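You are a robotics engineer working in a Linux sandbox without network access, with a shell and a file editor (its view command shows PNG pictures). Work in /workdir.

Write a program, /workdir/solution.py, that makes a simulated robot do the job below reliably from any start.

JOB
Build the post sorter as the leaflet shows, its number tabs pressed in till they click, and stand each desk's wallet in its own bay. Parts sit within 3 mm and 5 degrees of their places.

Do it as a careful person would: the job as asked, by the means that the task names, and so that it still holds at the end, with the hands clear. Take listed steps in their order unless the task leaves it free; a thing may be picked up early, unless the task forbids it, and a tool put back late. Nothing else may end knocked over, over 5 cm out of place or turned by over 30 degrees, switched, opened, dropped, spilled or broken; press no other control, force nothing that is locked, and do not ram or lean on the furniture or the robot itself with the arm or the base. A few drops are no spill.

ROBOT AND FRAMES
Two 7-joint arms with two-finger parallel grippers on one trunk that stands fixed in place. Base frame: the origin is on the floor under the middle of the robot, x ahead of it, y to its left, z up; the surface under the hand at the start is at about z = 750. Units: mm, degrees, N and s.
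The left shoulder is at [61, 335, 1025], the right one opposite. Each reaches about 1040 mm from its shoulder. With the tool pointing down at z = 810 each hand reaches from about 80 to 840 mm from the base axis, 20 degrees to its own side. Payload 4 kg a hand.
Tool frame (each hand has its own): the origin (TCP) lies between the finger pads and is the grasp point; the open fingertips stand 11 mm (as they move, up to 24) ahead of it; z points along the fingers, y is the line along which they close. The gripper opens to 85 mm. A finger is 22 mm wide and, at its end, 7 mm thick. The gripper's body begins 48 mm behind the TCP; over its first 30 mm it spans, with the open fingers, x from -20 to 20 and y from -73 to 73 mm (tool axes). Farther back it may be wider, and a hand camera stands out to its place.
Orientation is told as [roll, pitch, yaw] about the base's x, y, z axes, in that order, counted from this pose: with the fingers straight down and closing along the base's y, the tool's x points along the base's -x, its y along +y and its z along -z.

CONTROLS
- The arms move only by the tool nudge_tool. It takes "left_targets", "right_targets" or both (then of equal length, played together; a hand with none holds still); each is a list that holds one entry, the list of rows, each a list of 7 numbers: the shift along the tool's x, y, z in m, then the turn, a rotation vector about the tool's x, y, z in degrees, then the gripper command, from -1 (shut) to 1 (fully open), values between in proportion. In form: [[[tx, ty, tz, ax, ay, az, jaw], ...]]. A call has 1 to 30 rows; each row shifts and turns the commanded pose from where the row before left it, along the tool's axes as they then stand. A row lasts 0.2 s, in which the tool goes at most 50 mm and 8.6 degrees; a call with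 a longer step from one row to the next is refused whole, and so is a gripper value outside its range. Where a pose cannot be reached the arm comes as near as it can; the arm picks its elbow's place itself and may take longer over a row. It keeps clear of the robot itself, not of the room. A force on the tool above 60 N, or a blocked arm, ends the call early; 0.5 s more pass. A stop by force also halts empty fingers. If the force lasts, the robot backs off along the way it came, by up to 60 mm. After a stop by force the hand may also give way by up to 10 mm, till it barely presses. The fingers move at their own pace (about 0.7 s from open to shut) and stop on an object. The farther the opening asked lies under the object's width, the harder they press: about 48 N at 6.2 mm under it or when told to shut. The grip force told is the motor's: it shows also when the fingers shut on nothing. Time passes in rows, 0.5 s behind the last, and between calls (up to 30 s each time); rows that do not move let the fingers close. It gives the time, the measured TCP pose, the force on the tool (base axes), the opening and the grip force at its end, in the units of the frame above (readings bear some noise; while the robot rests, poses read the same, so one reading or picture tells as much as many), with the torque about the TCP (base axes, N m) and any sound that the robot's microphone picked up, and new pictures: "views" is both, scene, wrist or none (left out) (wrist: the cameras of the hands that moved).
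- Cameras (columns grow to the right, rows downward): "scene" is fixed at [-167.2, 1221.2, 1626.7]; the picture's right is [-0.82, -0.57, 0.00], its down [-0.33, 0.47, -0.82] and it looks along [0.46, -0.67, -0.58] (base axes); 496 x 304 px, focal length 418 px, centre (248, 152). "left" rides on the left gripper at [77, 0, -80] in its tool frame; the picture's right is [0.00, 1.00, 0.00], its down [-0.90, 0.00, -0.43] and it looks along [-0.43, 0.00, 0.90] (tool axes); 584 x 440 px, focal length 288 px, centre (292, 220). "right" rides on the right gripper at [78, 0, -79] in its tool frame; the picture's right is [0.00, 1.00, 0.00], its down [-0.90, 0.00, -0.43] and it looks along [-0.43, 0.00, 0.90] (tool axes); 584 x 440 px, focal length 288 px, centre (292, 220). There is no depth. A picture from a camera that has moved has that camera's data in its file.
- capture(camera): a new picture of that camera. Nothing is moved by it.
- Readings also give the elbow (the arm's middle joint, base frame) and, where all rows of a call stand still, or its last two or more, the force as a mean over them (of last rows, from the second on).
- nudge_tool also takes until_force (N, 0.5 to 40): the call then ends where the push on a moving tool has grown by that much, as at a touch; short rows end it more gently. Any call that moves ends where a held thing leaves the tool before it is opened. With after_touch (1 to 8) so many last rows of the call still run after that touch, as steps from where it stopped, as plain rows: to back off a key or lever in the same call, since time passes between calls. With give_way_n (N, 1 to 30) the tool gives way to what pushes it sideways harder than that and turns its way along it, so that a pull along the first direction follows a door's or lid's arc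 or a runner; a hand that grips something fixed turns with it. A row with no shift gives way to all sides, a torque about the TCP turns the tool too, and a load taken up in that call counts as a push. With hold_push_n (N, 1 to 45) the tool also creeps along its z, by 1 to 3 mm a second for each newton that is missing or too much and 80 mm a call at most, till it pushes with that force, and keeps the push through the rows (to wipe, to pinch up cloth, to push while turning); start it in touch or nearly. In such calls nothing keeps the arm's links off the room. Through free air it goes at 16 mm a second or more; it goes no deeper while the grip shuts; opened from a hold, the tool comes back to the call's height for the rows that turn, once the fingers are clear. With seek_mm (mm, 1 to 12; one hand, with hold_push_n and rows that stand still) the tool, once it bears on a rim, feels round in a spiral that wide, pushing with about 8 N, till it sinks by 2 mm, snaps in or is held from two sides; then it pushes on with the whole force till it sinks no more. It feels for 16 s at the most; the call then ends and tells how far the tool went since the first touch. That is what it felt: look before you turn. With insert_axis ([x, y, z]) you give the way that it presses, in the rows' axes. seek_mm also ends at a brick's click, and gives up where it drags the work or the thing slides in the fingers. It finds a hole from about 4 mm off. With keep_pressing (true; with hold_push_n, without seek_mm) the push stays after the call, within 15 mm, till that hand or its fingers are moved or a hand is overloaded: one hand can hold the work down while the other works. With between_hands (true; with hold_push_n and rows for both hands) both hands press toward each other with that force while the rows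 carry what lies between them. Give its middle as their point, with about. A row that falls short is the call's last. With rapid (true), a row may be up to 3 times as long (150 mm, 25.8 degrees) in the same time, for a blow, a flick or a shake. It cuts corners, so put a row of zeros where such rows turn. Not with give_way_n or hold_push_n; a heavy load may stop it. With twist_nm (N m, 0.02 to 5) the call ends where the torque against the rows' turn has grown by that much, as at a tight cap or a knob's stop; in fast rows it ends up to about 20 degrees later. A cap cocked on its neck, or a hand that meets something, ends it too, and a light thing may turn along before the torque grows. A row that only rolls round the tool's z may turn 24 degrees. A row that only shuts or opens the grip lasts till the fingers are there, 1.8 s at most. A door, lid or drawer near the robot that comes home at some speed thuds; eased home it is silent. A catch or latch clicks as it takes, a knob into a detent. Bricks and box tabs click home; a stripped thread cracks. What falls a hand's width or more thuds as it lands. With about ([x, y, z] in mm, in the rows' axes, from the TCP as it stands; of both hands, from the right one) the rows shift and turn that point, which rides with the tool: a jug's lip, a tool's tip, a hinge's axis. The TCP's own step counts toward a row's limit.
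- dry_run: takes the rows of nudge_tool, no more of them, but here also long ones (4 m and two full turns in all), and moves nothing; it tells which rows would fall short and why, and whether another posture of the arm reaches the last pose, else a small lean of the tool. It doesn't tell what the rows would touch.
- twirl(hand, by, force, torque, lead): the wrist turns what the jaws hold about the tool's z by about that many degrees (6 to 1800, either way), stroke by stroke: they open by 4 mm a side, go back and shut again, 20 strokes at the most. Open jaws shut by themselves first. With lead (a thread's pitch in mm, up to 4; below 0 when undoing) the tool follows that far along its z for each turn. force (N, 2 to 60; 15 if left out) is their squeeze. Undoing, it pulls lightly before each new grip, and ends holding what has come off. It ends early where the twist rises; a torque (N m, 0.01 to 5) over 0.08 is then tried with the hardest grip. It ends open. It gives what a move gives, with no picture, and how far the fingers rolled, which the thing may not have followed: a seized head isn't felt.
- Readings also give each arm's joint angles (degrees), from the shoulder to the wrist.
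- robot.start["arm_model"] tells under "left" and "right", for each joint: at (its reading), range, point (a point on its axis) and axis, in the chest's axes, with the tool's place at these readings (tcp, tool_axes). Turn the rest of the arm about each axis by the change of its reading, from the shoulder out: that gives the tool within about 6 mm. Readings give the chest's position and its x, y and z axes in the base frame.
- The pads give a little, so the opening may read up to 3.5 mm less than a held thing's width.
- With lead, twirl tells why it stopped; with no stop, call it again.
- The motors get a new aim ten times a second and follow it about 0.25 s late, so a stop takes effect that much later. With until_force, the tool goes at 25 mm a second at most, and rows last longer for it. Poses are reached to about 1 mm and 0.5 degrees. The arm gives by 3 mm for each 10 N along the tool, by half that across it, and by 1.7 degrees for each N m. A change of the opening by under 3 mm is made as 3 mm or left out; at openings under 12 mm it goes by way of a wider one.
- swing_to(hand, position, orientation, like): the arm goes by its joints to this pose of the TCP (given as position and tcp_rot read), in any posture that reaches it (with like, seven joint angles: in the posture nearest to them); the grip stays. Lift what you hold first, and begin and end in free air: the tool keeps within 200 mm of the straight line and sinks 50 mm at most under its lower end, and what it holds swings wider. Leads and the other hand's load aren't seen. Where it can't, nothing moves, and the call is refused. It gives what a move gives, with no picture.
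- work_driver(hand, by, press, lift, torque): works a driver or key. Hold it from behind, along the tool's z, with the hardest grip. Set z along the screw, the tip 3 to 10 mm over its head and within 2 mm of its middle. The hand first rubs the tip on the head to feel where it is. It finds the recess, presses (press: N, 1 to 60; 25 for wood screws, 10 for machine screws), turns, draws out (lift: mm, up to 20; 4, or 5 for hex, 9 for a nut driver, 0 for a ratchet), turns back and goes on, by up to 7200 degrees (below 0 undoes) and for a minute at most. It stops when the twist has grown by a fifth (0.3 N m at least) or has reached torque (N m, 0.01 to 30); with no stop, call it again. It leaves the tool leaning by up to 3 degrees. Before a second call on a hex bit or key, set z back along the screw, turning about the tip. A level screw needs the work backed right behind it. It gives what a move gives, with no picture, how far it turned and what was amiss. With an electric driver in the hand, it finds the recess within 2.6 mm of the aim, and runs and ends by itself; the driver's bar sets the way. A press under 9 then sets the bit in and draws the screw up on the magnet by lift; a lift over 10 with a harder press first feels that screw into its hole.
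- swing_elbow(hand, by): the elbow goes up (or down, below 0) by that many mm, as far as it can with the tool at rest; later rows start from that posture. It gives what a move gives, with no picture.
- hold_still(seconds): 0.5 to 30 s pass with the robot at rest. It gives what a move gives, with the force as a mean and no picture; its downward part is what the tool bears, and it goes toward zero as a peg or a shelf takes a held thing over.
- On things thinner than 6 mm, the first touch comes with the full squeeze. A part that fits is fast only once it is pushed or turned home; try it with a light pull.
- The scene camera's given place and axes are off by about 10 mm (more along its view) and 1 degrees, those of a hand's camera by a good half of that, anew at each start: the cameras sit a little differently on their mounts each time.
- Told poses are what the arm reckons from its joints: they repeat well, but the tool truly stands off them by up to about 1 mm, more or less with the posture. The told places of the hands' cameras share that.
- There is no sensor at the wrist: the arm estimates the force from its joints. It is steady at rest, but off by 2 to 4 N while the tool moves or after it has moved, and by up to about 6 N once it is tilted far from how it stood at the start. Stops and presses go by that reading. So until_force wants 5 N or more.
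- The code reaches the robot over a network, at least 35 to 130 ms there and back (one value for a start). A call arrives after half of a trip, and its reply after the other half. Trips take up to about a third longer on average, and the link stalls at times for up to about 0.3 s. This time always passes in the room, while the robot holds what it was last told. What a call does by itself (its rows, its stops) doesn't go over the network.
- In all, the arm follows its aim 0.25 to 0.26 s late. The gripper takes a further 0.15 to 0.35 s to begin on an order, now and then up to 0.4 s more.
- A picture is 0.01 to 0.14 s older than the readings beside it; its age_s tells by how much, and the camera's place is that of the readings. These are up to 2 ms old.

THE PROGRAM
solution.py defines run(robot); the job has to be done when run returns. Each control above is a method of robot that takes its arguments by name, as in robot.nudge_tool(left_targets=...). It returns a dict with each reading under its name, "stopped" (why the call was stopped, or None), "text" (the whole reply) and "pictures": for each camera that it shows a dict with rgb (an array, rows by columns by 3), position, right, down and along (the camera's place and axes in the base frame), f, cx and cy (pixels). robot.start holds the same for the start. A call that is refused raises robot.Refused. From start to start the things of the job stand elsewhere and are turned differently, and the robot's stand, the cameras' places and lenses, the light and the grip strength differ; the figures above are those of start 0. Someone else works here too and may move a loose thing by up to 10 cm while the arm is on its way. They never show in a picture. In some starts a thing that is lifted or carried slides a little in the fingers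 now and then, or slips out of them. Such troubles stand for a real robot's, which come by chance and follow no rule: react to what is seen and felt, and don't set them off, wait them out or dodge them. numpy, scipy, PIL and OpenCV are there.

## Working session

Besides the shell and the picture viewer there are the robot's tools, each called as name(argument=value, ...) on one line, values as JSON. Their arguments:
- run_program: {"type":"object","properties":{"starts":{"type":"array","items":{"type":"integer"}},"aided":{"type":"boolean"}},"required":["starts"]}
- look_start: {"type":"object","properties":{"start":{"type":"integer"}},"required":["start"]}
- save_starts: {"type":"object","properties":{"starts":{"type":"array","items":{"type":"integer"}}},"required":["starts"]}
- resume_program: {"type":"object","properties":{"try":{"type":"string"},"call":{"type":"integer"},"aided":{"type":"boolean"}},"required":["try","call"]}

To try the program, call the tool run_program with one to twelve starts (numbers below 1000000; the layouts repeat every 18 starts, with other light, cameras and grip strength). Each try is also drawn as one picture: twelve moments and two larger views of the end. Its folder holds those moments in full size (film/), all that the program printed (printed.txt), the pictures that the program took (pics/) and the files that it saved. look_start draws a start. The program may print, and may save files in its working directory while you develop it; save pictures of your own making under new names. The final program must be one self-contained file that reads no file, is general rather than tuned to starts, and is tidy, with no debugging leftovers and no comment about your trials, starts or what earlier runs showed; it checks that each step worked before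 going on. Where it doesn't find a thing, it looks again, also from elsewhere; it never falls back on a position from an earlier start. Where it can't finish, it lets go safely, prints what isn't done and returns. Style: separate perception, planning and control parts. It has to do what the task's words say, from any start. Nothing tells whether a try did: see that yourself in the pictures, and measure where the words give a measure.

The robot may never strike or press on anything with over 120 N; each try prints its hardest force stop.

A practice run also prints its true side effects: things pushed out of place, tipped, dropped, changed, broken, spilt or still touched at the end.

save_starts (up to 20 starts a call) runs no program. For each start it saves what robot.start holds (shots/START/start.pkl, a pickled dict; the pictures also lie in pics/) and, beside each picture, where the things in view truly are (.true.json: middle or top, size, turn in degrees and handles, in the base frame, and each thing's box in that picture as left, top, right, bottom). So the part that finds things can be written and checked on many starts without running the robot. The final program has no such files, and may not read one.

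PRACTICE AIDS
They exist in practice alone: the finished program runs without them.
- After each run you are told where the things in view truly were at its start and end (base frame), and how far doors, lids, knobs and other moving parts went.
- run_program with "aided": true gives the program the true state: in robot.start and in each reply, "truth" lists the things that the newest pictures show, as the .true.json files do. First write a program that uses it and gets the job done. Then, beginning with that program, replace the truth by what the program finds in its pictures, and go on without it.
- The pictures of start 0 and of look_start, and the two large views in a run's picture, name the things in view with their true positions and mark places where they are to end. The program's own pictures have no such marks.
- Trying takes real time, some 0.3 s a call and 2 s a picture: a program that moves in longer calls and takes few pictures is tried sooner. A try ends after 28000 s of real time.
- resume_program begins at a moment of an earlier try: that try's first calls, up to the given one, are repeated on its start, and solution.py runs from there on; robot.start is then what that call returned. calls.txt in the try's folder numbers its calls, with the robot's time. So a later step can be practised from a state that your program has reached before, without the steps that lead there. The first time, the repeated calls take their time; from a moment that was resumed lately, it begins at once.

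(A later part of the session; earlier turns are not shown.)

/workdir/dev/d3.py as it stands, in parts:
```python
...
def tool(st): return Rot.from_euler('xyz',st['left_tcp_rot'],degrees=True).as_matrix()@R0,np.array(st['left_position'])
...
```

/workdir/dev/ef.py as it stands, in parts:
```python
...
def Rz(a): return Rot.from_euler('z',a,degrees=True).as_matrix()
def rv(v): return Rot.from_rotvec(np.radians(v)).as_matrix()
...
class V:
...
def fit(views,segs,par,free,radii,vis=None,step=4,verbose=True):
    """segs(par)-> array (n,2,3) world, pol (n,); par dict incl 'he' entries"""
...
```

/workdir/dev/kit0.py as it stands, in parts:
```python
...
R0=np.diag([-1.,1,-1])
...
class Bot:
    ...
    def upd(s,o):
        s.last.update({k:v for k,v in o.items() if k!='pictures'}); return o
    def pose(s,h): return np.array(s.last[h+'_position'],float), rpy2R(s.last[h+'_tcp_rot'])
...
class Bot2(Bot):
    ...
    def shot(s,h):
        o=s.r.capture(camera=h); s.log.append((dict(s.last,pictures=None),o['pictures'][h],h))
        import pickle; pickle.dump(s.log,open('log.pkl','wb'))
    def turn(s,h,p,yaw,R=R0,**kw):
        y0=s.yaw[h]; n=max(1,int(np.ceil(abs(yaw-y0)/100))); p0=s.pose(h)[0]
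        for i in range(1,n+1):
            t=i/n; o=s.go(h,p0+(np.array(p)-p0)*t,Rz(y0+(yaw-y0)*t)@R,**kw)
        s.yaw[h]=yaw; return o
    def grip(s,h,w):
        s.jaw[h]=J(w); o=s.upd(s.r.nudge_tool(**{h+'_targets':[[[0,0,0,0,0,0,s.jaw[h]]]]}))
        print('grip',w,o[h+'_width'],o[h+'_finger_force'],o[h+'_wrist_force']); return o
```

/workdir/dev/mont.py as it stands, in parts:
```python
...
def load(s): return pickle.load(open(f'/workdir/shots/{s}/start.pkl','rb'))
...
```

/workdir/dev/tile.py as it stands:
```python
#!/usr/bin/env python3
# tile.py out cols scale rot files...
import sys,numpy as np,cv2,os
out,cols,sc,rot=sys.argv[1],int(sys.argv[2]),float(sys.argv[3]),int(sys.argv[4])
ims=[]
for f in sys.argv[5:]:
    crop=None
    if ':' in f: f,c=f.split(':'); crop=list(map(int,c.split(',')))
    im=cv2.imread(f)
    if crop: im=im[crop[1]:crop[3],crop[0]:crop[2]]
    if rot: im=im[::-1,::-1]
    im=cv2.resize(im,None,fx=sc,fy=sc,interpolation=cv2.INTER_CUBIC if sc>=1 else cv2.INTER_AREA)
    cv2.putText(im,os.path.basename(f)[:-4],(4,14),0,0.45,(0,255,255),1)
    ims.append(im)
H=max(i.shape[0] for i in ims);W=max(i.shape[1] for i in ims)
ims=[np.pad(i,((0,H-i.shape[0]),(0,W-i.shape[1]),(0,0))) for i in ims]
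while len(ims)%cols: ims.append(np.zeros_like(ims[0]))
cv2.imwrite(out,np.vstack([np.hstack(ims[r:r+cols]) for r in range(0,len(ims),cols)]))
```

run_program(starts=[0])

```text
start 0: the program ran to its end; ended at 40 s after 68 calls; force stops 0; side effects: none; picture: runs/008_start0/film.png
truly, at the start (base frame, mm): sorter base middle [463.0, 272.0, 766.0], turned -96.0 degrees; bay divider middle [543.0, 659.0, 809.0], turned -109.0 degrees; end wall middle [532.0, 628.0, 809.0], turned -109.0 degrees; bay divider middle [521.0, 597.0, 809.0], turned -109.0 degrees; bay divider middle [510.0, 566.0, 809.0], turned -109.0 degrees; end wall middle [500.0, 534.0, 809.0], turned -109.0 degrees; bay divider middle [489.0, 503.0, 809.0], turned -109.0 degrees; bay divider middle [478.0, 472.0, 809.0], turned -109.0 degrees; comb rail middle [305.0, 543.0, 763.0], turned -91.0 degrees; red post wallet middle [518.0, -39.0, 811.0], turned -93.0 degrees; orange post wallet middle [514.0, -115.0, 811.0], turned -93.0 degrees; yellow post wallet middle [525.0, 75.0, 811.0], turned -93.0 degrees; green post wallet middle [516.0, -77.0, 811.0], turned -93.0 degrees; blue post wallet middle [522.0, 37.0, 811.0], turned -93.0 degrees; purple post wallet middle [520.0, -1.0, 811.0], turned -93.0 degrees; red number tab middle [435.0, -204.0, 757.0], turned -156.0 degrees
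truly, at the end (base frame, mm): sorter base middle [463.0, 272.0, 766.0], turned -96.0 degrees; bay divider middle [543.0, 659.0, 809.0], turned -109.0 degrees; end wall middle [532.0, 628.0, 809.0], turned -109.0 degrees; bay divider middle [521.0, 597.0, 809.0], turned -109.0 degrees; bay divider middle [510.0, 566.0, 809.0], turned -109.0 degrees; end wall middle [500.0, 534.0, 809.0], turned -109.0 degrees; bay divider middle [489.0, 503.0, 809.0], turned -109.0 degrees; bay divider middle [478.0, 472.0, 809.0], turned -109.0 degrees; comb rail middle [305.0, 543.0, 763.0], turned -91.0 degrees; red post wallet middle [518.0, -39.0, 811.0], turned -93.0 degrees; orange post wallet middle [514.0, -115.0, 811.0], turned -93.0 degrees; yellow post wallet middle [525.0, 75.0, 811.0], turned -93.0 degrees; green post wallet middle [516.0, -77.0, 811.0], turned -93.0 degrees; blue post wallet middle [522.0, 37.0, 811.0], turned -93.0 degrees; purple post wallet middle [520.0, -1.0, 811.0], turned -93.0 degrees; red number tab middle [435.0, -204.0, 757.0], turned -156.0 degrees
left go [473.  339.8 957.5] -> [473.3 340.2 957.9] err [0.2 0.3 0.4] [-0.19  0.11 -0.3 ] [0.0, -0.1, -0.1] [5.9, 19.4, 10.1, 100.2, -4.0, 60.9, -81.1] None
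left go [470. 272. 890.] -> [470.1 271.7 889.6] err [ 0.1 -0.3 -0.4] [ 0.1  -0.01  0.1 ] [0.2, -0.9, 0.0] [-0.5, 25.7, -11.6, 105.8, 6.8, 49.2, -8.5] None
```

```bash
cd /workdir/dev; cat > d4.py <<'E'
from ef import *
from d2 import segs
import glob
log=pickle.load(open(sorted(glob.glob('/workdir/runs/*/log.pkl'))[-1],'rb'))
par0=pickle.load(open('/workdir/v/par_cam.pkl','rb')); par0.update(hf=0,hk=0,pitch=42,y1=69,sz=0,sy=-108,z=768.5,hz=-12.8)
v0=V(*log[0][:2]); np.set_printoptions(precision=2,suppress=True,linewidth=200)
he=np.array([par0[k] for k in ['hx','hy','hz','ha','hb','hc']]+[0,0])
for i,(s,p,h) in enumerate(log):
    v=V(s,p); told=(v.c,v.C); tt=(v.pt,v.Rt); v.c,v.C=v0.c,v0.C
    par=fit([v],segs,dict(par0),['x','y','z','yaw','rx','ry'],[6,3,2],verbose=False)
    Rb=Rz(par['yaw'])@rv([par['rx'],par['ry'],0]); pb=np.array([par['x'],par['y'],par['z']])
    if i==0: Rb0,pb0=Rb,pb
    M=Rb0@Rb.T; tv=M@(v0.pt-pb)+pb0-v0.pt
    Mc=told[1]@v0.C.T; tc=Mc@(v0.pt-v0.c)+told[0]-v0.pt
    a=lambda M:np.degrees(Rot.from_matrix(M).as_rotvec())
    print(i,'vis',tv[:2],a(M)[2].round(2),'cam',tc[:2],a(Mc),'tcp',(tt[0]-v0.pt)[:2],a(tt[1]@v0.Rt.T),np.array(s['left_joint angles'])-log[0][0]['left_joint angles'])
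E
python3 d4.py
```

```text
0 vis [0. 0.] 0.0 cam [0. 0.] [0. 0. 0.] tcp [0. 0.] [0. 0. 0.] [0. 0. 0. 0. 0. 0. 0.]
1 vis [-0.03  0.03] -0.0 cam [-0.01 -0.  ] [0.   0.01 0.  ] tcp [0. 0.] [0. 0. 0.] [0. 0. 0. 0. 0. 0. 0.]
2 vis [-0.01  0.  ] -0.0 cam [-0.01 -0.  ] [0.   0.01 0.  ] tcp [0. 0.] [0. 0. 0.] [0. 0. 0. 0. 0. 0. 0.]
3 vis [-0.02  0.01] 0.0 cam [-0.01 -0.  ] [0.   0.01 0.  ] tcp [0. 0.] [0. 0. 0.] [0. 0. 0. 0. 0. 0. 0.]
4 vis [ 0.58 -0.87] -0.02 cam [ 0.09 -0.91] [0.01 0.01 0.02] tcp [ 0.9 -0.8] [0. 0. 0.] [ 0.1  0.1  0.  -0.2  0.   0.1 -0.1]
5 vis [ 0.16 -0.91] -0.02 cam [-0.29 -1.02] [ 0.01 -0.01  0.03] tcp [ 0.4 -0.9] [0. 0. 0.] [ 0.2  0.   0.  -0.1  0.   0.  -0.1]
6 vis [ 0.04 -0.94] -0.01 cam [-0.41 -1.02] [0.01 0.01 0.03] tcp [ 0.4 -0.9] [0. 0. 0.] [ 0.2  0.   0.  -0.1  0.   0.  -0.1]
7 vis [ 0.07 -0.92] -0.02 cam [-0.4  -1.02] [ 0.01 -0.    0.03] tcp [ 0.4 -0.9] [0. 0. 0.] [ 0.2  0.   0.  -0.1  0.   0.  -0.1]
8 vis [ 0.08 -0.93] -0.02 cam [-0.4  -1.01] [ 0.01 -0.    0.02] tcp [ 0.4 -0.9] [0. 0. 0.] [ 0.2  0.   0.  -0.1  0.   0.  -0.1]
9 vis [-0.36 -2.31] 0.0 cam [-0.41 -2.43] [-0.01  0.    0.02] tcp [-0.1 -2.4] [0. 0. 0.] [ 0.3  0.   0.   0.   0.   0.  -0.3]
10 vis [-0.33 -2.27] 0.01 cam [-0.41 -2.44] [-0.01  0.    0.02] tcp [-0.1 -2.4] [0. 0. 0.] [ 0.3  0.   0.   0.   0.   0.  -0.3]
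11 vis [-0.31 -2.33] 0.01 cam [-0.41 -2.44] [-0.01  0.    0.02] tcp [-0.1 -2.4] [0. 0. 0.] [ 0.3  0.   0.   0.   0.   0.  -0.3]
12 vis [-0.32 -2.31] 0.01 cam [-0.41 -2.44] [-0.01  0.    0.02] tcp [-0.1 -2.4] [0. 0. 0.] [ 0.3  0.   0.   0.   0.   0.  -0.3]
13 vis [-0.29 -2.28] 0.01 cam [-0.41 -2.44] [-0.01  0.    0.02] tcp [-0.1 -2.4] [0. 0. 0.] [ 0.3  0.   0.   0.   0.   0.  -0.3]
14 vis [-0.3  -2.28] 0.01 cam [-0.41 -2.44] [-0.01  0.    0.02] tcp [-0.1 -2.4] [0. 0. 0.] [ 0.3  0.   0.   0.   0.   0.  -0.3]
15 vis [-0.3  -2.32] 0.0 cam [-0.41 -2.44] [-0.01  0.    0.02] tcp [-0.1 -2.4] [0. 0. 0.] [ 0.3  0.   0.   0.   0.   0.  -0.3]
16 vis [-0.29 -2.32] 0.0 cam [-0.41 -2.44] [-0.01  0.    0.02] tcp [-0.1 -2.4] [0. 0. 0.] [ 0.3  0.   0.   0.   0.   0.  -0.3]
17 vis [-0.23 -1.69] -0.01 cam [-0.41 -1.93] [-0.01  0.01  0.01] tcp [ 0.2 -1.7] [0. 0. 0.] [ 0.3  0.   0.   0.   0.   0.  -0.2]
18 vis [-0.22 -1.65] -0.0 cam [-0.28 -1.63] [ 0.01 -0.02  0.03] tcp [ 0.2 -1.7] [0. 0. 0.] [ 0.3  0.   0.   0.   0.   0.  -0.2]
19 vis [-0.14 -1.69] -0.01 cam [-0.38 -1.62] [ 0.01 -0.02  0.02] tcp [ 0.2 -1.7] [0. 0. 0.] [ 0.3  0.   0.   0.   0.   0.  -0.2]
20 vis [-0.1  -1.08] 0.02 cam [-0.28 -1.12] [ 0.01 -0.01  0.03] tcp [ 0.3 -1.2] [0. 0. 0.] [ 0.2  0.   0.   0.   0.   0.  -0.2]
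21 vis [-0.1  -1.09] 0.01 cam [-0.51 -1.33] [-0.01  0.01  0.02] tcp [ 0.2 -1.1] [0. 0. 0.] [ 0.2  0.   0.   0.   0.   0.  -0.1]
22 vis [-0.1 -1.1] 0.01 cam [-0.51 -1.33] [-0.01  0.01  0.01] tcp [ 0.2 -1.1] [0. 0. 0.] [ 0.2  0.   0.   0.   0.   0.  -0.1]
23 vis [-0.11 -1.13] -0.5 cam [-0.33 -1.12] [ 0.01  0.   -0.5 ] tcp [ 0.1 -1.1] [ 0.   0.  -0.5] [ 0.1  0.  -0.1  0.   0.1  0.   0.3]
24 vis [-0.08 -1.17] -0.49 cam [-0.32 -1.12] [ 0.01 -0.   -0.5 ] tcp [ 0.2 -1.2] [ 0.   0.  -0.5] [ 0.1  0.  -0.1  0.   0.1  0.   0.3]
25 vis [-0.09 -1.16] -0.49 cam [-0.32 -1.12] [ 0.01 -0.   -0.5 ] tcp [ 0.2 -1.2] [ 0.   0.  -0.5] [ 0.1  0.  -0.1  0.   0.1  0.   0.3]
26 vis [-0.1  -1.05] -1.0 cam [-0.14 -1.3 ] [ 0.01  0.   -0.98] tcp [ 0.1 -1.1] [ 0.  0. -1.] [ 0.   0.  -0.2  0.   0.1  0.   0.7]
27 vis [-0.12 -1.08] -1.02 cam [-0.14 -1.39] [ 0.01  0.   -0.99] tcp [ 0.1 -1.2] [ 0.  0. -1.] [ 0.   0.1 -0.2  0.   0.1  0.   0.7]
28 vis [-0.11 -1.1 ] -1.0 cam [-0.14 -1.4 ] [ 0.01  0.   -0.99] tcp [ 0.1 -1.2] [ 0.  0. -1.] [ 0.   0.1 -0.2  0.   0.1  0.   0.7]
29 vis [-0.14 -1.08] -1.01 cam [-0.14 -1.39] [ 0.01  0.   -0.99] tcp [ 0.1 -1.1] [ 0.  0. -1.] [ 0.   0.1 -0.2  0.   0.1  0.   0.7]
30 vis [-0.12 -1.2 ] -0.5 cam [-0.23 -1.22] [ 0.02  0.   -0.5 ] tcp [ 0.1 -1.2] [ 0.   0.  -0.5] [ 0.1  0.  -0.1  0.   0.1  0.   0.3]
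31 vis [-0.09 -1.2 ] -0.49 cam [-0.23 -1.22] [ 0.02  0.   -0.5 ] tcp [ 0.1 -1.1] [ 0.   0.  -0.5] [ 0.1  0.  -0.1  0.   0.1  0.   0.3]
32 vis [-0.12 -1.2 ] -0.49 cam [-0.23 -1.22] [ 0.02  0.01 -0.5 ] tcp [ 0.1 -1.2] [ 0.   0.  -0.5] [ 0.1  0.  -0.1  0.   0.   0.   0.3]
```

```bash
cd /workdir
cat >> dev/kit0.py <<'E'
class Bot3(Bot2):
    """tracks the commanded pose"""
    def __init__(s,robot):
        Bot2.__init__(s,robot); s.cmd={h:Bot.pose(s,h) for h in('left','right')}; s.quiet=True
    def rows(s,h,p,R,step=40,astep=8,jaw=None):
        p0,Ra=s.cmd[h]
        if jaw is not None: s.jaw[h]=jaw
        rv=Rot.from_matrix(Ra.T@R).as_rotvec()
        n=int(max(1,np.ceil(np.linalg.norm(p-p0)/step),np.ceil(np.degrees(np.linalg.norm(rv))/astep)))
        out=[];Rc=Ra
        for i in range(n):
            out.append([*(Rc.T@(p-p0)/n/1000),*np.degrees(rv/n),s.jaw[h]])
            Rc=Rc@Rot.from_rotvec(rv/n).as_matrix()
        return [[float(x) for x in r] for r in out]
    def go(s,h,p,R=None,step=40,jaw=None,**kw):
        p=np.array(p,float)
        if R is None: R=s.cmd[h][1]
        rows=s.rows(h,p,R,step,jaw=jaw)
        for i in range(0,len(rows),30):
            o=s.upd(s.r.nudge_tool(**{h+'_targets':[rows[i:i+30]]},**kw))
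            if o['stopped']: break
        s.cmd[h]=s.pose(h) if o['stopped'] or 'hold_push_n' in kw else (p,R)
        return o
    def show(s,h,tag,p,R):
        q,Q=s.pose(h); o=s.last
        print(tag,'d',(R.T@(q-p)).round(1),np.degrees(Rot.from_matrix(R.T@Q).as_rotvec()).round(1),'F',(R.T@o[h+'_wrist_force']).round(1),'M',(R.T@o[h+'_moment']).round(2),o['stopped'])
E
cat > solution.py <<'E'
exec(open('/workdir/dev/kit0.py').read())
def run(robot):
    b=Bot3(robot); L='left'
    b.turn(L,[478,472,950],-19); b.grip(L,22)
    b.turn(L,[478,472,850],-19); b.grip(L,0); b.show(L,'grasp',np.array([478,472,850]),Rz(-19)@R0)
    b.turn(L,[478,472,990],-19)
    Rb=Rz(-96.1); pb=np.array([462.3,271.3,0]); R=Rz(-6.1)@R0
    p=pb+Rb@[-84,21,850]
    b.turn(L,p+[0,0,140],-6.1); b.go(L,p+[0,0,19]); b.shot(L)
    for dx,dy in [(0,0),(0,1),(0,2),(0,3),(0,-1),(0,-2),(0,-3),(1,0),(2,0),(3,0),(-1,0),(-2,0),(-3,0)]:
        q=p+R@[dx,dy,0]
        b.go(L,q+[0,0,19],R); b.show(L,f'{dx,dy} above',p,R)
        o=b.go(L,q+[0,0,6],R,step=2,until_force=6); b.show(L,'     down',p,R)
        b.go(L,b.cmd[L][0]+[0,0,14],R)
    print(o['text'])
E
```

```text
(no output)
```

run_program(starts=[0])

```text
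start 0: the program ran to its end; ended at 51 s after 47 calls; force stops 0; side effects: sorter wall5 is still touched; picture: runs/009_start0/film.png
truly, at the start (base frame, mm): sorter base middle [463.0, 272.0, 766.0], turned -96.0 degrees; bay divider middle [543.0, 659.0, 809.0], turned -109.0 degrees; end wall middle [532.0, 628.0, 809.0], turned -109.0 degrees; bay divider middle [521.0, 597.0, 809.0], turned -109.0 degrees; bay divider middle [510.0, 566.0, 809.0], turned -109.0 degrees; end wall middle [500.0, 534.0, 809.0], turned -109.0 degrees; bay divider middle [489.0, 503.0, 809.0], turned -109.0 degrees; bay divider middle [478.0, 472.0, 809.0], turned -109.0 degrees; comb rail middle [305.0, 543.0, 763.0], turned -91.0 degrees; red post wallet middle [518.0, -39.0, 811.0], turned -93.0 degrees; orange post wallet middle [514.0, -115.0, 811.0], turned -93.0 degrees; yellow post wallet middle [525.0, 75.0, 811.0], turned -93.0 degrees; green post wallet middle [516.0, -77.0, 811.0], turned -93.0 degrees; blue post wallet middle [522.0, 37.0, 811.0], turned -93.0 degrees; purple post wallet middle [520.0, -1.0, 811.0], turned -93.0 degrees; red number tab middle [435.0, -204.0, 757.0], turned -156.0 degrees
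truly, at the end (base frame, mm): sorter base middle [463.0, 272.0, 766.0], turned -96.0 degrees; bay divider middle [543.0, 659.0, 809.0], turned -109.0 degrees; end wall middle [532.0, 628.0, 809.0], turned -109.0 degrees; bay divider middle [521.0, 597.0, 809.0], turned -109.0 degrees; bay divider middle [510.0, 566.0, 809.0], turned -109.0 degrees; end wall middle [500.0, 534.0, 809.0], turned -109.0 degrees; bay divider middle [489.0, 503.0, 809.0], turned -109.0 degrees; bay divider middle [495.0, 352.0, 839.0], turned -96.0 degrees; comb rail middle [305.0, 543.0, 763.0], turned -91.0 degrees; red post wallet middle [518.0, -39.0, 811.0], turned -93.0 degrees; orange post wallet middle [514.0, -115.0, 811.0], turned -93.0 degrees; yellow post wallet middle [525.0, 75.0, 811.0], turned -93.0 degrees; green post wallet middle [516.0, -77.0, 811.0], turned -93.0 degrees; blue post wallet middle [522.0, 37.0, 811.0], turned -93.0 degrees; purple post wallet middle [520.0, -1.0, 811.0], turned -93.0 degrees; red number tab middle [435.0, -204.0, 757.0], turned -156.0 degrees
 [  1.1  -0.1 -18.5] [ 0.2 -0.3  0. ] F [-1.3 -2.2  2. ] M [-0.41  0.24  0.02] None
     down d [ 0.9  0.3 -5.6] [ 0.1 -0.3  0. ] F [-0.1 -0.1 -1. ] M [-0.09  0.02  0.05] None
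(2, 0) above d [  1.7  -0.3 -18.1] [ 0.1 -0.3  0. ] F [ 1.  -1.3  0.1] M [-0.14  0.02  0.05] None
     down d [ 1.2 -0.  -6.1] [-0.1 -0.5 -0.1] F [-1.3  1.  -0.1] M [-0.2  -0.07 -0.13] None
(3, 0) above d [  3.6   0.  -18. ] [ 0.1 -0.2  0. ] F [-0.6 -0.8  0. ] M [-0.21  0.17  0.  ] None
     down d [  2.4   0.1 -15.3] [ 0.1  0.1 -0. ] F [-1.4 -1.7  1.3] M [-0.32  0.41  0.06] stopped in row 5 (left hand): the force on the tool changed by as much as was asked; the commanded pose now lies on the row's line, as far along as the tool got
(-1, 0) above d [ -0.6  -0.2 -19. ] [ 0.1 -0.1 -0.1] F [ 0.9 -0.2  0.7] M [-0.03  0.02 -0.07] None
     down d [-0.4  0.1 -5.3] [ 0.1 -0.2 -0.1] F [ 1.3 -0.5 -1.4] M [-0.17 -0.11  0.01] None
(-2, 0) above d [ -1.6  -0.2 -18.8] [ 0.1 -0.1 -0.1] F [ 0.4 -0.7 -0.3] M [-0.18  0.03  0.15] None
     down d [ -0.6   0.1 -13.8] [ 0.1 -0.2 -0.1] F [ 1.5 -1.1 -1.1] M [-0.16 -0.05 -0.04] stopped in row 5 (left hand): the force on the tool changed by as much as was asked; the commanded pose now lies on the row's line, as far along as the tool got
(-3, 0) above d [ -3.2  -0.3 -18.7] [-0.2  0.1  0. ] F [ 0.1 -1.4  0.3] M [-0.19  0.12  0.14] None
     down d [ -4.    0.1 -15.8] [-0.3 -0.3 -0. ] F [ 2.  -0.7  0. ] M [-0.13 -0.26  0.03] stopped in row 5 (left hand): the force on the tool changed by as much as was asked; the commanded pose now lies on the row's line, as far along as the tool got
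time: 50.2
left_position: [496.1, 352.3, 865.8]
left_tcp_rot: [0.3, -0.3, -6.1]
left_wrist_force: [-2.1, -0.5, 0.0]
left_moment: [0.1, -0.27, -0.03]
left_width: 4.0
left_finger_force: 43.7
left_joint angles: [16.2, 31.0, 27.7, 104.8, -18.4, 48.4, -153.5]
left_elbow: [271.9, 274.9, 1384.0]
right_position: [374.0, -41.1, 1032.1]
right_tcp_rot: [0.0, 0.0, 0.0]
right_wrist_force: [0.2, 1.5, 0.4]
right_moment: [-0.03, 0.17, 0.06]
right_width: 85.2
right_finger_force: 0.0
right_joint angles: [37.2, 17.4, -7.1, 88.4, 2.2, 74.3, 135.4]
right_elbow: [162.9, -259.1, 1425.8]
left joints allow a turn about the tool's z of: [360.0, -60.0]
chest position: [0.1, 0.1, 1024.8]
chest axes: [[1.0, 0.0, 0.0], [0.0, 1.0, 0.0], [0.0, 0.0, 1.0]]
stopped in row 5 (left hand): the force on the tool changed by as much as was asked; the commanded pose now lies on the row's line, as far along as the tool got
```

```bash
cd /workdir; head -32 $(ls -d runs/*|tail -1)/printed.txt
```

```text
grip 22 22.1 0.0 [0.5, -1.9, 1.1]
grip 0 4.0 44.0 [1.5, -2.6, 0.1]
grasp d [-0.1 -0.1  0.1] [-0.   0.2  0.2] F [-2.3 -2.  -0.1] M [-0.1   0.29  0.11] None
(0, 0) above d [ -0.1  -0.2 -19.2] [0.1 0.  0.2] F [ 0.5 -0.8  0.7] M [-0.12  0.03  0.16] None
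     down d [  0.4   0.3 -12.8] [0.1 0.1 0.1] F [ 2.4 -2.   0.1] M [-0.28 -0.26 -0.05] stopped in row 6 (left hand): the force on the tool changed by as much as was asked; the commanded pose now lies on the row's line, as far along as the tool got
(0, 1) above d [ -0.6   0.7 -19.7] [ 0.1 -0.  -0.1] F [-0.7 -0.8  1.3] M [-0.07  0.05  0.08] None
     down d [-0.1  0.5 -6.1] [ 0.1 -0.  -0.3] F [-1.2 -0.7  1.1] M [-0.    0.24 -0.01] None
(0, 2) above d [ -1.1   1.3 -19. ] [ 0.1 -0.  -0.3] F [ 2.1 -0.1  0.4] M [ 0.06 -0.21 -0.04] None
     down d [ -0.    0.6 -13.4] [ 0.1 -0.  -0.3] F [-0.9 -0.2 -2.3] M [0.16 0.35 0.04] stopped in row 5 (left hand): the force on the tool changed by as much as was asked; the commanded pose now lies on the row's line, as far along as the tool got
(0, 3) above d [ -0.7   4.4 -19. ] [-0.4 -0.   0.1] F [ 0.   0.4 -0.1] M [-0.01  0.14 -0.13] None
     down d [ -0.8   3.7 -15.8] [-0.4  0.1  0.2] F [ 0.2 -0.5 -0.3] M [-0.02  0.08  0.07] stopped in row 5 (left hand): the force on the tool changed by as much as was asked; the commanded pose now lies on the row's line, as far along as the tool got
(0, -1) above d [  0.   -0.7 -19. ] [-0.1 -0.2  0.2] F [-0.2 -0.5  1.4] M [-0.12  0.12  0.05] None
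     down d [ 0.2 -0.1 -5.9] [-0.  -0.2 -0.1] F [0.3 2.  2.1] M [-0.38  0.04  0.16] None
(0, -2) above d [  1.   -1.6 -17.9] [ 0.5 -0.2  0. ] F [ 2.1 -0.2  1.4] M [-0.04 -0.19 -0.01] None
     down d [  0.   -1.6 -15.9] [ 0.4 -0.  -0. ] F [ 2.1 -0.5  0.7] M [ 0.   -0.27  0.16] stopped in row 5 (left hand): the force on the tool changed by as much as was asked; the commanded pose now lies on the row's line, as far along as the tool got
(0, -3) above d [  0.4  -2.5 -19. ] [-0.2  0.  -0. ] F [ 1.  -0.7  0.8] M [-0.08 -0.02 -0.02] None
     down d [  0.4  -3.  -15.8] [-0.2  0.  -0. ] F [ 1.5 -0.2 -0.9] M [ 0.11 -0.17 -0.1 ] stopped in row 4 (left hand): the force on the tool changed by as much as was asked; the commanded pose now lies on the row's line, as far along as the tool got
(1, 0) above d [  1.1  -0.1 -18.5] [ 0.2 -0.3  0. ] F [-1.3 -2.2  2. ] M [-0.41  0.24  0.02] None
     down d [ 0.9  0.3 -5.6] [ 0.1 -0.3  0. ] F [-0.1 -0.1 -1. ] M [-0.09  0.02  0.05] None
(2, 0) above d [  1.7  -0.3 -18.1] [ 0.1 -0.3  0. ] F [ 1.  -1.3  0.1] M [-0.14  0.02  0.05] None
     down d [ 1.2 -0.  -6.1] [-0.1 -0.5 -0.1] F [-1.3  1.  -0.1] M [-0.2  -0.07 -0.13] None
(3, 0) above d [  3.6   0.  -18. ] [ 0.1 -0.2  0. ] F [-0.6 -0.8  0. ] M [-0.21  0.17  0.  ] None
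     down d [  2.4   0.1 -15.3] [ 0.1  0.1 -0. ] F [-1.4 -1.7  1.3] M [-0.32  0.41  0.06] stopped in row 5 (left hand): the force on the tool changed by as much as was asked; the commanded pose now lies on the row's line, as far along as the tool got
(-1, 0) above d [ -0.6  -0.2 -19. ] [ 0.1 -0.1 -0.1] F [ 0.9 -0.2  0.7] M [-0.03  0.02 -0.07] None
     down d [-0.4  0.1 -5.3] [ 0.1 -0.2 -0.1] F [ 1.3 -0.5 -1.4] M [-0.17 -0.11  0.01] None
(-2, 0) above d [ -1.6  -0.2 -18.8] [ 0.1 -0.1 -0.1] F [ 0.4 -0.7 -0.3] M [-0.18  0.03  0.15] None
     down d [ -0.6   0.1 -13.8] [ 0.1 -0.2 -0.1] F [ 1.5 -1.1 -1.1] M [-0.16 -0.05 -0.04] stopped in row 5 (left hand): the force on the tool changed by as much as was asked; the commanded pose now lies on the row's line, as far along as the tool got
(-3, 0) above d [ -3.2  -0.3 -18.7] [-0.2  0.1  0. ] F [ 0.1 -1.4  0.3] M [-0.19  0.12  0.14] None
     down d [ -4.    0.1 -15.8] [-0.3 -0.3 -0. ] F [ 2.  -0.7  0. ] M [-0.13 -0.26  0.03] stopped in row 5 (left hand): the force on the tool changed by as much as was asked; the commanded pose now lies on the row's line, as far along as the tool got
time: 50.2
left_position: [496.1, 352.3, 865.8]
left_tcp_rot: [0.3, -0.3, -6.1]
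```

```bash
cd /workdir
mkdir -p src; cat > build.sh <<'E'
#!/bin/bash
cd /workdir; python3 - "$@" <<'P'
import sys,glob
parts=[open(f).read().strip('\n') for f in sorted(glob.glob('/workdir/src/*.py'))]
open('/workdir/dev/sol.py','w').write('\n\n\n'.join(parts)+'\n')
parts+=[open(f).read().strip('\n') for f in sys.argv[1:]]
open('/workdir/solution.py','w').write('\n\n\n'.join(parts)+'\n')
P
python3 -c "import ast;ast.parse(open('/workdir/solution.py').read())"
E
chmod +x build.sh
cat > src/00_head.py <<'E'
"""Builds the post sorter as its leaflet shows and stands the wallets in their bays.

The left hand does the work with its own camera; the right hand is parked.
Parts of this file: geometry, the things' shapes, perception, planning, control, the job.
Units are mm, degrees and N. A pose is a 4 x 4 matrix.
"""
import itertools
from dataclasses import dataclass, field

import cv2
import numpy as np
from scipy import ndimage
from scipy.optimize import least_squares
from scipy.spatial.transform import Rotation


class Trouble(Exception):
    """A step did not work out."""


# ======================================================================================
# Geometry
# ======================================================================================

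def shift(x=0.0, y=0.0, z=0.0):
    pose = np.eye(4)
    pose[:3, 3] = x, y, z
    return pose


def turn(x=0.0, y=0.0, z=0.0):
    """The turn by a rotation vector."""
    pose = np.eye(4)
    pose[:3, :3] = cv2.Rodrigues(np.radians([x, y, z]))[0]
    return pose


def place(x, y, z, yaw):
    return shift(x, y, z) @ turn(z=yaw)


def nudge(step):
    """The pose for six numbers: a shift and a rotation vector."""
    return shift(*step[:3]) @ turn(*step[3:6])


def step_of(pose):
    """The six numbers of a pose: the inverse of nudge."""
    return np.r_[pose[:3, 3], Rotation.from_matrix(pose[:3, :3]).as_rotvec(degrees=True)]


def inverse(pose):
    back = np.eye(4)
    back[:3, :3] = pose[:3, :3].T
    back[:3, 3] = -pose[:3, :3].T @ pose[:3, 3]
    return back


def apply(pose, points):
    return np.asarray(points, float) @ pose[:3, :3].T + pose[:3, 3]


def wrap(angle, period=360.0):
    return (angle + period / 2) % period - period / 2


def yaw_of(pose):
    """The twist of a pose about the vertical."""
    return np.degrees(np.arctan2(pose[1, 0] - pose[0, 1], pose[0, 0] + pose[1, 1]))


def distance(a, b):
    return float(np.linalg.norm(a[:3, 3] - b[:3, 3]))


def angle_between(a, b):
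    return float(np.linalg.norm(step_of(inverse(a) @ b)[3:]))


def at_height(pose, z):
    return shift(z=z - pose[2, 3]) @ pose


DOWN = np.diag([-1.0, 1.0, -1.0, 1.0])  # the tool with its fingers straight down


@dataclass
class Box:
    pose: np.ndarray
    half: np.ndarray

    @staticmethod
    def spanning(x, y, z):
        low, high = np.sort([x, y, z], axis=1).T.astype(float)
        return Box(shift(*(low + high) / 2), (high - low) / 2)

    def moved(self, pose):
        return Box(pose @ self.pose, self.half)

    def grown(self, by):
        return Box(self.pose, self.half + by)

    def gap_to(self, points):
        """Signed distance of points from the box."""
        out = np.abs(apply(inverse(self.pose), points)) - self.half
        return np.linalg.norm(np.maximum(out, 0), axis=-1) + np.minimum(out.max(-1), 0)

    def hides(self, eye, points):
        """Which points lie behind the box as seen from eye."""
        back = inverse(self.pose)
        start = apply(back, eye)
        ray = apply(back, points) - start
        ray[np.abs(ray) < 1e-9] = 1e-9
        a, b = (-self.half - start) / ray, (self.half - start) / ray
        enter, leave = np.minimum(a, b).max(-1), np.maximum(a, b).min(-1)
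        return (enter < leave) & (enter < 1) & (leave > 0)

    def skin(self, spacing):
        """Points all over the box's surface."""
        axes = [np.linspace(-h, h, int(np.ceil(2 * h / spacing)) + 1) for h in self.half]
        grid = np.stack(np.meshgrid(*axes), -1).reshape(-1, 3)
        return apply(self.pose, grid[(np.abs(grid) >= self.half - 1e-6).any(1)])


def moved(boxes, pose):
    return [box.moved(pose) for box in boxes]
E
cat > src/30_kinematics.py <<'E'
# ======================================================================================
# Planning: the arm's joints and the tool's paths
# ======================================================================================

def line(start, goal, laps=0, mm=40.0, degrees=8.0):
    """Poses along the straight way, the yaw going round by so many extra laps."""
    yaws = [yaw_of(pose @ DOWN) for pose in (start, goal)]
    leans = [step_of(turn(z=-yaw) @ pose @ DOWN)[3:] for yaw, pose in zip(yaws, (start, goal))]
    swing = wrap(yaws[1] - yaws[0]) + 360 * laps
    turning = abs(swing) + np.linalg.norm(leans[1] - leans[0])
    count = int(np.ceil(max(distance(start, goal) / mm, turning / degrees, 1e-6)))
    shares = np.arange(1, count + 1) / count
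    if count > 3:  # start and end gently
        speeds = np.r_[0.35, 0.7, np.ones(count - 2), 0.7, 0.35]
        shares = np.cumsum(speeds) / speeds.sum()
    return [place(*(start[:3, 3] + s * (goal[:3, 3] - start[:3, 3])), yaws[0] + s * swing)
            @ turn(*(leans[0] + s * (leans[1] - leans[0]))) @ DOWN for s in shares]


class Kinematics:
    """Foretells how the joints will move along a path of the tool."""

    def __init__(self, start, side):
        model = start["arm_model"][side]
        chest = shift(*start["chest position"])
        self.rest = np.array(model["at"], float)
        self.limits = np.array(model["range"], float)
        self.points = apply(chest, model["point"])
        self.axes = np.array(model["axis"], float)
        self.tool = chest @ shift(*model["tcp"])
        self.tool[:3, :3] = Rotation.from_matrix(np.array(model["tool_axes"]).T).as_matrix()

    def forward(self, joints):
        """The tool's pose and its Jacobian (m and rad per rad)."""
        pose, points, axes = np.eye(4), [], []
        for point, axis, angle in zip(self.points, self.axes, joints - self.rest):
            points.append(apply(pose, point))
            axes.append(pose[:3, :3] @ axis)
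            hinge = turn(*(axis * angle))
            hinge[:3, 3] = point - hinge[:3, :3] @ point
            pose = pose @ hinge
        pose = pose @ self.tool
        levers = (pose[:3, 3] - np.array(points)) / 1000
        return pose, np.c_[np.cross(axes, levers), axes].T

    def follow(self, joints, path):
        """The joints at the path's end, and the least room (degrees) to a limit on the way."""
        joints, room = np.array(joints, float), np.inf
        for goal in path:
            for _ in range(8):
                pose, jacobian = self.forward(joints)
                spin = cv2.Rodrigues(goal[:3, :3] @ pose[:3, :3].T)[0].ravel()
                miss = np.r_[(goal[:3, 3] - pose[:3, 3]) / 1000, spin]
                if np.abs(miss).max() < 0.002:
                    break
                damped = jacobian @ jacobian.T + 1e-4 * np.eye(6)
                joints += np.degrees(jacobian.T @ np.linalg.solve(damped, miss))
            else:
                return joints, -np.inf
            spare = np.minimum(joints - self.limits[:, 0], self.limits[:, 1] - joints)
            spare[3] = min(spare[3], joints[3] - 15)  # a stretched arm moves badly
            room = min(room, spare.min())
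        return joints, room

    def best_line(self, joints, start, goal):
        """The way round to goal that leaves the joints the most room: path, end joints, room."""
        best = None
        for laps in (0, -1, 1):
            path = line(start, goal, laps)
            if laps and len(path) > 54:
                continue
            end, room = self.follow(joints, path[1::2] + path[-1:])
            wrist_room = self.limits[6, 1] - abs(end[6])
            worth = min(room, 10) + 0.1 * min(wrist_room, 30) - 0.5 * abs(laps)
            if best is None or worth > best[0]:
                best = worth, path, end, room
            if worth >= 12.5:
                break
        return best[1:]
E
cat > src/40_control.py <<'E'
# ======================================================================================
# Control
# ======================================================================================

class Arm:
    """One arm: keeps track of the commanded pose and turns poses into rows."""

    def __init__(self, robot, side):
        self.robot, self.side = robot, side
        self.kinematics = Kinematics(robot.start, side)
        self.reading = robot.start
        self.aim = self.pose
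        self.jaw = 1.0
        self.mount = np.eye(4)  # from the camera's told pose to its true one

    def _read(self, name):
        return np.array(self.reading[f"{self.side}_{name}"], float)

    @property
    def pose(self):
        pose = shift(*self._read("position"))
        pose[:3, :3] = Rotation.from_euler("xyz", self._read("tcp_rot"), degrees=True).as_matrix()
        return pose @ DOWN

    @property
    def joints(self):
        return self._read("joint angles")

    @property
    def force(self):
        return self._read("wrist_force")

    @property
    def width(self):
        return float(self._read("width"))

    def _rows(self, path):
        rows, last = [], self.aim
        for pose in path:
            step = step_of(inverse(last) @ pose)
            rows.append([*map(float, step[:3] / 1000), *map(float, step[3:]), self.jaw])
            last = pose
        return rows

    def play(self, path, **options):
        """Goes through the poses; returns why the move was stopped, or None."""
        for first in range(0, len(path), 30):
            part = path[first:first + 30]
            before = self.aim
            targets = {f"{self.side}_targets": [self._rows(part)]}
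            self.reading = self.robot.nudge_tool(**targets, **options)
            self.aim = part[-1]
            if self.reading["stopped"] or "hold_push_n" in options:
                self.aim = self._aim_after_stop(before, part[-1])
                return self.reading["stopped"]
        return None

    def _aim_after_stop(self, start, goal):
        """A stopped move leaves the aim on its line, as far along as the tool got."""
        way = goal[:3, 3] - start[:3, 3]
        along = (self.pose[:3, 3] - start[:3, 3]) @ way / max(way @ way, 1e-6)
        aim = shift(*(along * way)) @ start
        near = distance(aim, self.pose) < 3 and angle_between(aim, self.pose) < 1.5
        return aim if near else self.pose

    def move(self, goal, mm=40.0):
        """A straight move through free air."""
        self._free_move(line(self.aim, goal, mm=mm))

    def swing(self, goal):
        """A straight move through free air that turns the way round that the wrist allows."""
        self._free_move(self.kinematics.best_line(self.joints, self.aim, goal)[0])

    def _free_move(self, path):
        stopped = self.play(path)
        if stopped or distance(self.pose, self.aim) > 6 or angle_between(self.pose, self.aim) > 3:
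            self.aim = self.pose
            raise Trouble(f"the {self.side} arm did not get there: {stopped or 'out of reach'}")

    def travel(self, goal, height):
        """Up to height, across, and down to goal."""
        top = max(height, min(self.aim[2, 3], goal[2, 3]))
        if self.aim[2, 3] < top - 1:
            self.move(at_height(self.aim, top))
        self.swing(at_height(goal, max(top, goal[2, 3])))
        if goal[2, 3] < top:
            self.move(goal)

    def feel(self, goal, force, mm=4.0):
        """A slow straight move that ends at a touch; tells whether there was one."""
        return self.play(line(self.aim, goal, mm=mm), until_force=force) is not None

    def grip(self, width):
        self.jaw = float(np.clip(2 * width / 85 - 1, -1, 1))
        self.play([self.aim])

    def look(self):
        """A picture from the hand's camera, with the arm at rest."""
        self.play([self.aim])
        picture = self.robot.capture(camera=self.side)["pictures"][self.side]
        return View(picture, self.pose, self.width, self.mount)
E
cat > dev/x_survey.py <<'E'
import pickle
class View:
    log=[]
    def __init__(s,picture,pose,width,mount):
        View.log.append((picture,pose,width)); pickle.dump(View.log,open('log.pkl','wb'))
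def cam_over(x,y,z,yaw,lean=12):
    return place(x,y,z,yaw)@DOWN@turn(y=lean)@shift(-77,0,80)
def run(robot):
    L,R=Arm(robot,'left'),Arm(robot,'right')
    R.travel(place(280,-480,1130,90)@DOWN,1100)
    print(R.joints)
    for x,y in [(450,680),(500,330),(470,-30)]:
        g=cam_over(x,y,1250,180)
        pred=L.kinematics.best_line(L.joints,L.aim,g)
        L.travel(g,1050); L.look(); print(L.joints,pred[1].round(1),round(pred[2],1))
    for x,y,yaw in [(330,-130,180),(600,-190,180),(350,150,180)]:
        g=cam_over(x,y,1120,yaw)
        pred=L.kinematics.best_line(L.joints,L.aim,g)
        L.travel(g,1000); L.look(); print(L.joints,pred[1].round(1),round(pred[2],1))
E
./build.sh dev/x_survey.py
```

```text
(no output)
```

run_program(starts=[0])

```text
start 0: the program ran to its end; ended at 35 s after 22 calls; force stops 0; side effects: none; picture: runs/010_start0/film.png
truly, at the start (base frame, mm): sorter base middle [463.0, 272.0, 766.0], turned -96.0 degrees; bay divider middle [543.0, 659.0, 809.0], turned -109.0 degrees; end wall middle [532.0, 628.0, 809.0], turned -109.0 degrees; bay divider middle [521.0, 597.0, 809.0], turned -109.0 degrees; bay divider middle [510.0, 566.0, 809.0], turned -109.0 degrees; end wall middle [500.0, 534.0, 809.0], turned -109.0 degrees; bay divider middle [489.0, 503.0, 809.0], turned -109.0 degrees; bay divider middle [478.0, 472.0, 809.0], turned -109.0 degrees; comb rail middle [305.0, 543.0, 763.0], turned -91.0 degrees; red post wallet middle [518.0, -39.0, 811.0], turned -93.0 degrees; orange post wallet middle [514.0, -115.0, 811.0], turned -93.0 degrees; yellow post wallet middle [525.0, 75.0, 811.0], turned -93.0 degrees; green post wallet middle [516.0, -77.0, 811.0], turned -93.0 degrees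; blue post wallet middle [522.0, 37.0, 811.0], turned -93.0 degrees; purple post wallet middle [520.0, -1.0, 811.0], turned -93.0 degrees; red number tab middle [435.0, -204.0, 757.0], turned -156.0 degrees
truly, at the end (base frame, mm): sorter base middle [463.0, 272.0, 766.0], turned -96.0 degrees; bay divider middle [543.0, 659.0, 809.0], turned -109.0 degrees; end wall middle [532.0, 628.0, 809.0], turned -109.0 degrees; bay divider middle [521.0, 597.0, 809.0], turned -109.0 degrees; bay divider middle [510.0, 566.0, 809.0], turned -109.0 degrees; end wall middle [500.0, 534.0, 809.0], turned -109.0 degrees; bay divider middle [489.0, 503.0, 809.0], turned -109.0 degrees; bay divider middle [478.0, 472.0, 809.0], turned -109.0 degrees; comb rail middle [305.0, 543.0, 763.0], turned -91.0 degrees; red post wallet middle [518.0, -39.0, 811.0], turned -93.0 degrees; orange post wallet middle [514.0, -115.0, 811.0], turned -93.0 degrees; yellow post wallet middle [525.0, 75.0, 811.0], turned -93.0 degrees; green post wallet middle [516.0, -77.0, 811.0], turned -93.0 degrees; blue post wallet middle [522.0, 37.0, 811.0], turned -93.0 degrees; purple post wallet middle [520.0, -1.0, 811.0], turned -93.0 degrees; red number tab middle [435.0, -204.0, 757.0], turned -156.0 degrees
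[ -6.3  -7.8  23.8  97.6   3.2  89.8 -60.3]
[-43.8  17.6  13.9  66.8 -14.4  89.3  56. ] [-44.3  17.6  13.   66.8 -13.9  89.4  55.8] 24.1
[-9.2  0.5 -9.  87.1  0.1 80.1 -0.1] [-8.4  0.6 -8.2 87.1  0.  80.4  0.1] 29.9
[ 35.1  23.  -28.   61.3  21.2  91.9 -59. ] [ 33.4  23.5 -31.4  61.2  22.6  92.3 -59.9] 24.7
[ 53.7  28.2 -30.2  78.4  26.6  76.2 -87.2] [ 54.2  27.8 -29.3  78.7  25.9  75.9 -86.5] 28.7
[ 49.5  62.6 -23.9   8.6  32.2 102.2 -50.7] [ 48.8  60.8 -24.4  13.   32.  100.  -52. ] -2.0
[ 13.6  -6.5 -29.  116.9   5.7  60.1 -45.3] [  8.5  -6.9 -33.4 116.9   4.8  59.9 -44.1] 22.6
```

```bash
cd /workdir; D=$(ls -d runs/*|tail -1); python3 dev/tile.py v/a.png 3 1 0 $(ls $D/pics/*left.png | tail -6)
```

```text
(no output)
```

View /workdir/v/a.png

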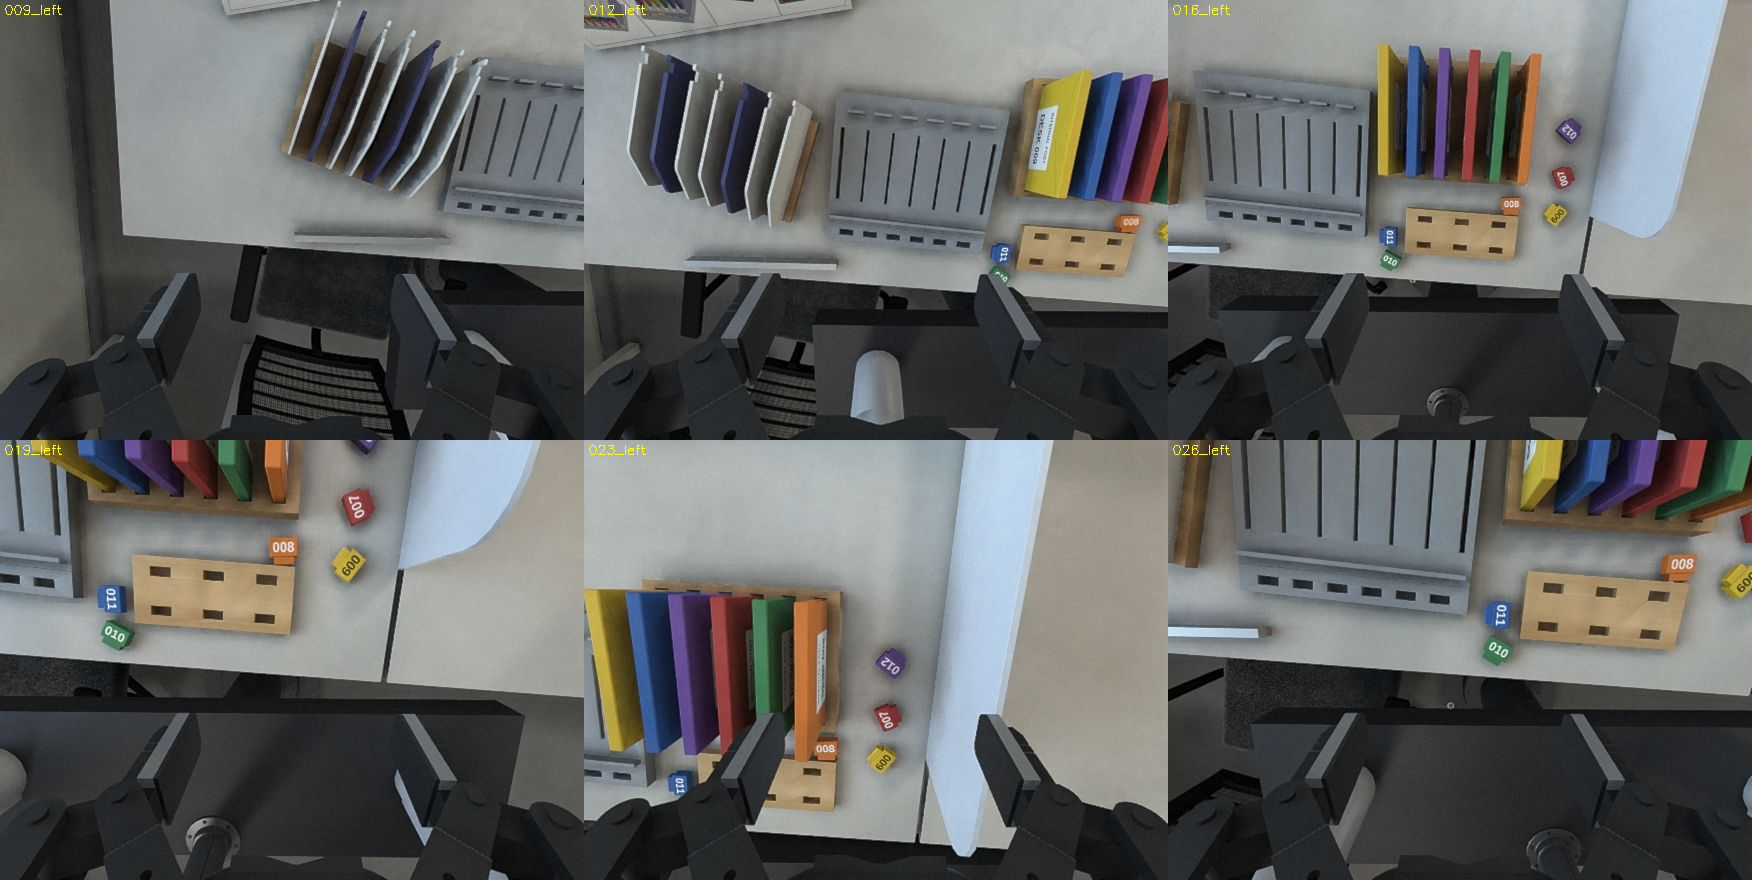

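```bash
cd /workdir
cat > dev/x_survey.py <<'E'
import pickle
class View:
    log=[]; tag=''
    def __init__(s,picture,pose,width,mount):
        View.log.append((View.tag,picture,pose,width)); pickle.dump(View.log,open('log.pkl','wb'))
def cam_over(x,y,z,yaw,lean=12):
    return place(x,y,z,yaw)@DOWN@turn(y=lean)@shift(-77,0,80)
def run(robot):
    L,R=Arm(robot,'left'),Arm(robot,'right')
    tr=robot.start['truth']
    def T(name): 
        l=[t for t in tr if name in t['name']]; c=np.mean([t['centre'] for t in l],0); return place(c[0],c[1],750,l[0]['yaw'])
    def see(tag,g,h=960):
        View.tag=tag
        if L.kinematics.best_line(L.joints,L.aim,g)[2]<0: print('skip',tag); return
        try: L.travel(g,h); L.look()
        except Trouble as e: print(tag,e)
    R.travel(place(280,-480,1130,90)@DOWN,1100)
    for x,y in [(480,680),(520,330),(500,-30)]: see('survey',cam_over(x,y,1250,180,15),1050)
    W=T('wallet'); see('wallets',cam_over(*W[:2,3],1120,yaw_of(W)-90,25))
    for x,y in [(380,-130),(400,150)]: see('tabs',cam_over(x,y,1120,180,15),1000)
    B=T('base'); x,y=B[:2,3]
    for yaw,z,lean in [(-45,990,0),(-135,990,0),(-225,990,0),(-315,990,0),(-270,880,0),(-180,900,22),(-90,880,0)]:
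        see('calib',place(x,y,z,yaw)@DOWN@shift(0,0,z-768)@turn(y=lean)@shift(0,0,768-z),860)
    P=T('divider'); P[:3,3]=np.mean([t['centre'] for t in tr if t['size'][1]==193],0)*[1,1,0]+[0,0,750]
    see('rack',cam_over(*P[:2,3],1130,yaw_of(P)-90,12),1000)
    L.grip(22)
    see('plate',P@place(66,0,200,-90)@DOWN,950); see('plate',P@place(-33,0,200,90)@DOWN,950)
    L.grip(40)
    Q=T('rail'); yaw=wrap(yaw_of(Q)+90,180)
    see('rail',cam_over(*Q[:2,3],1000,yaw+180,12),940)
    see('rail',cam_over(Q[0,3]-70,Q[1,3],1000,yaw,0),940)
    see('rail',cam_over(Q[0,3],Q[1,3],1100,yaw-90,12),940)
E
./build.sh dev/x_survey.py
```

```text
(no output)
```

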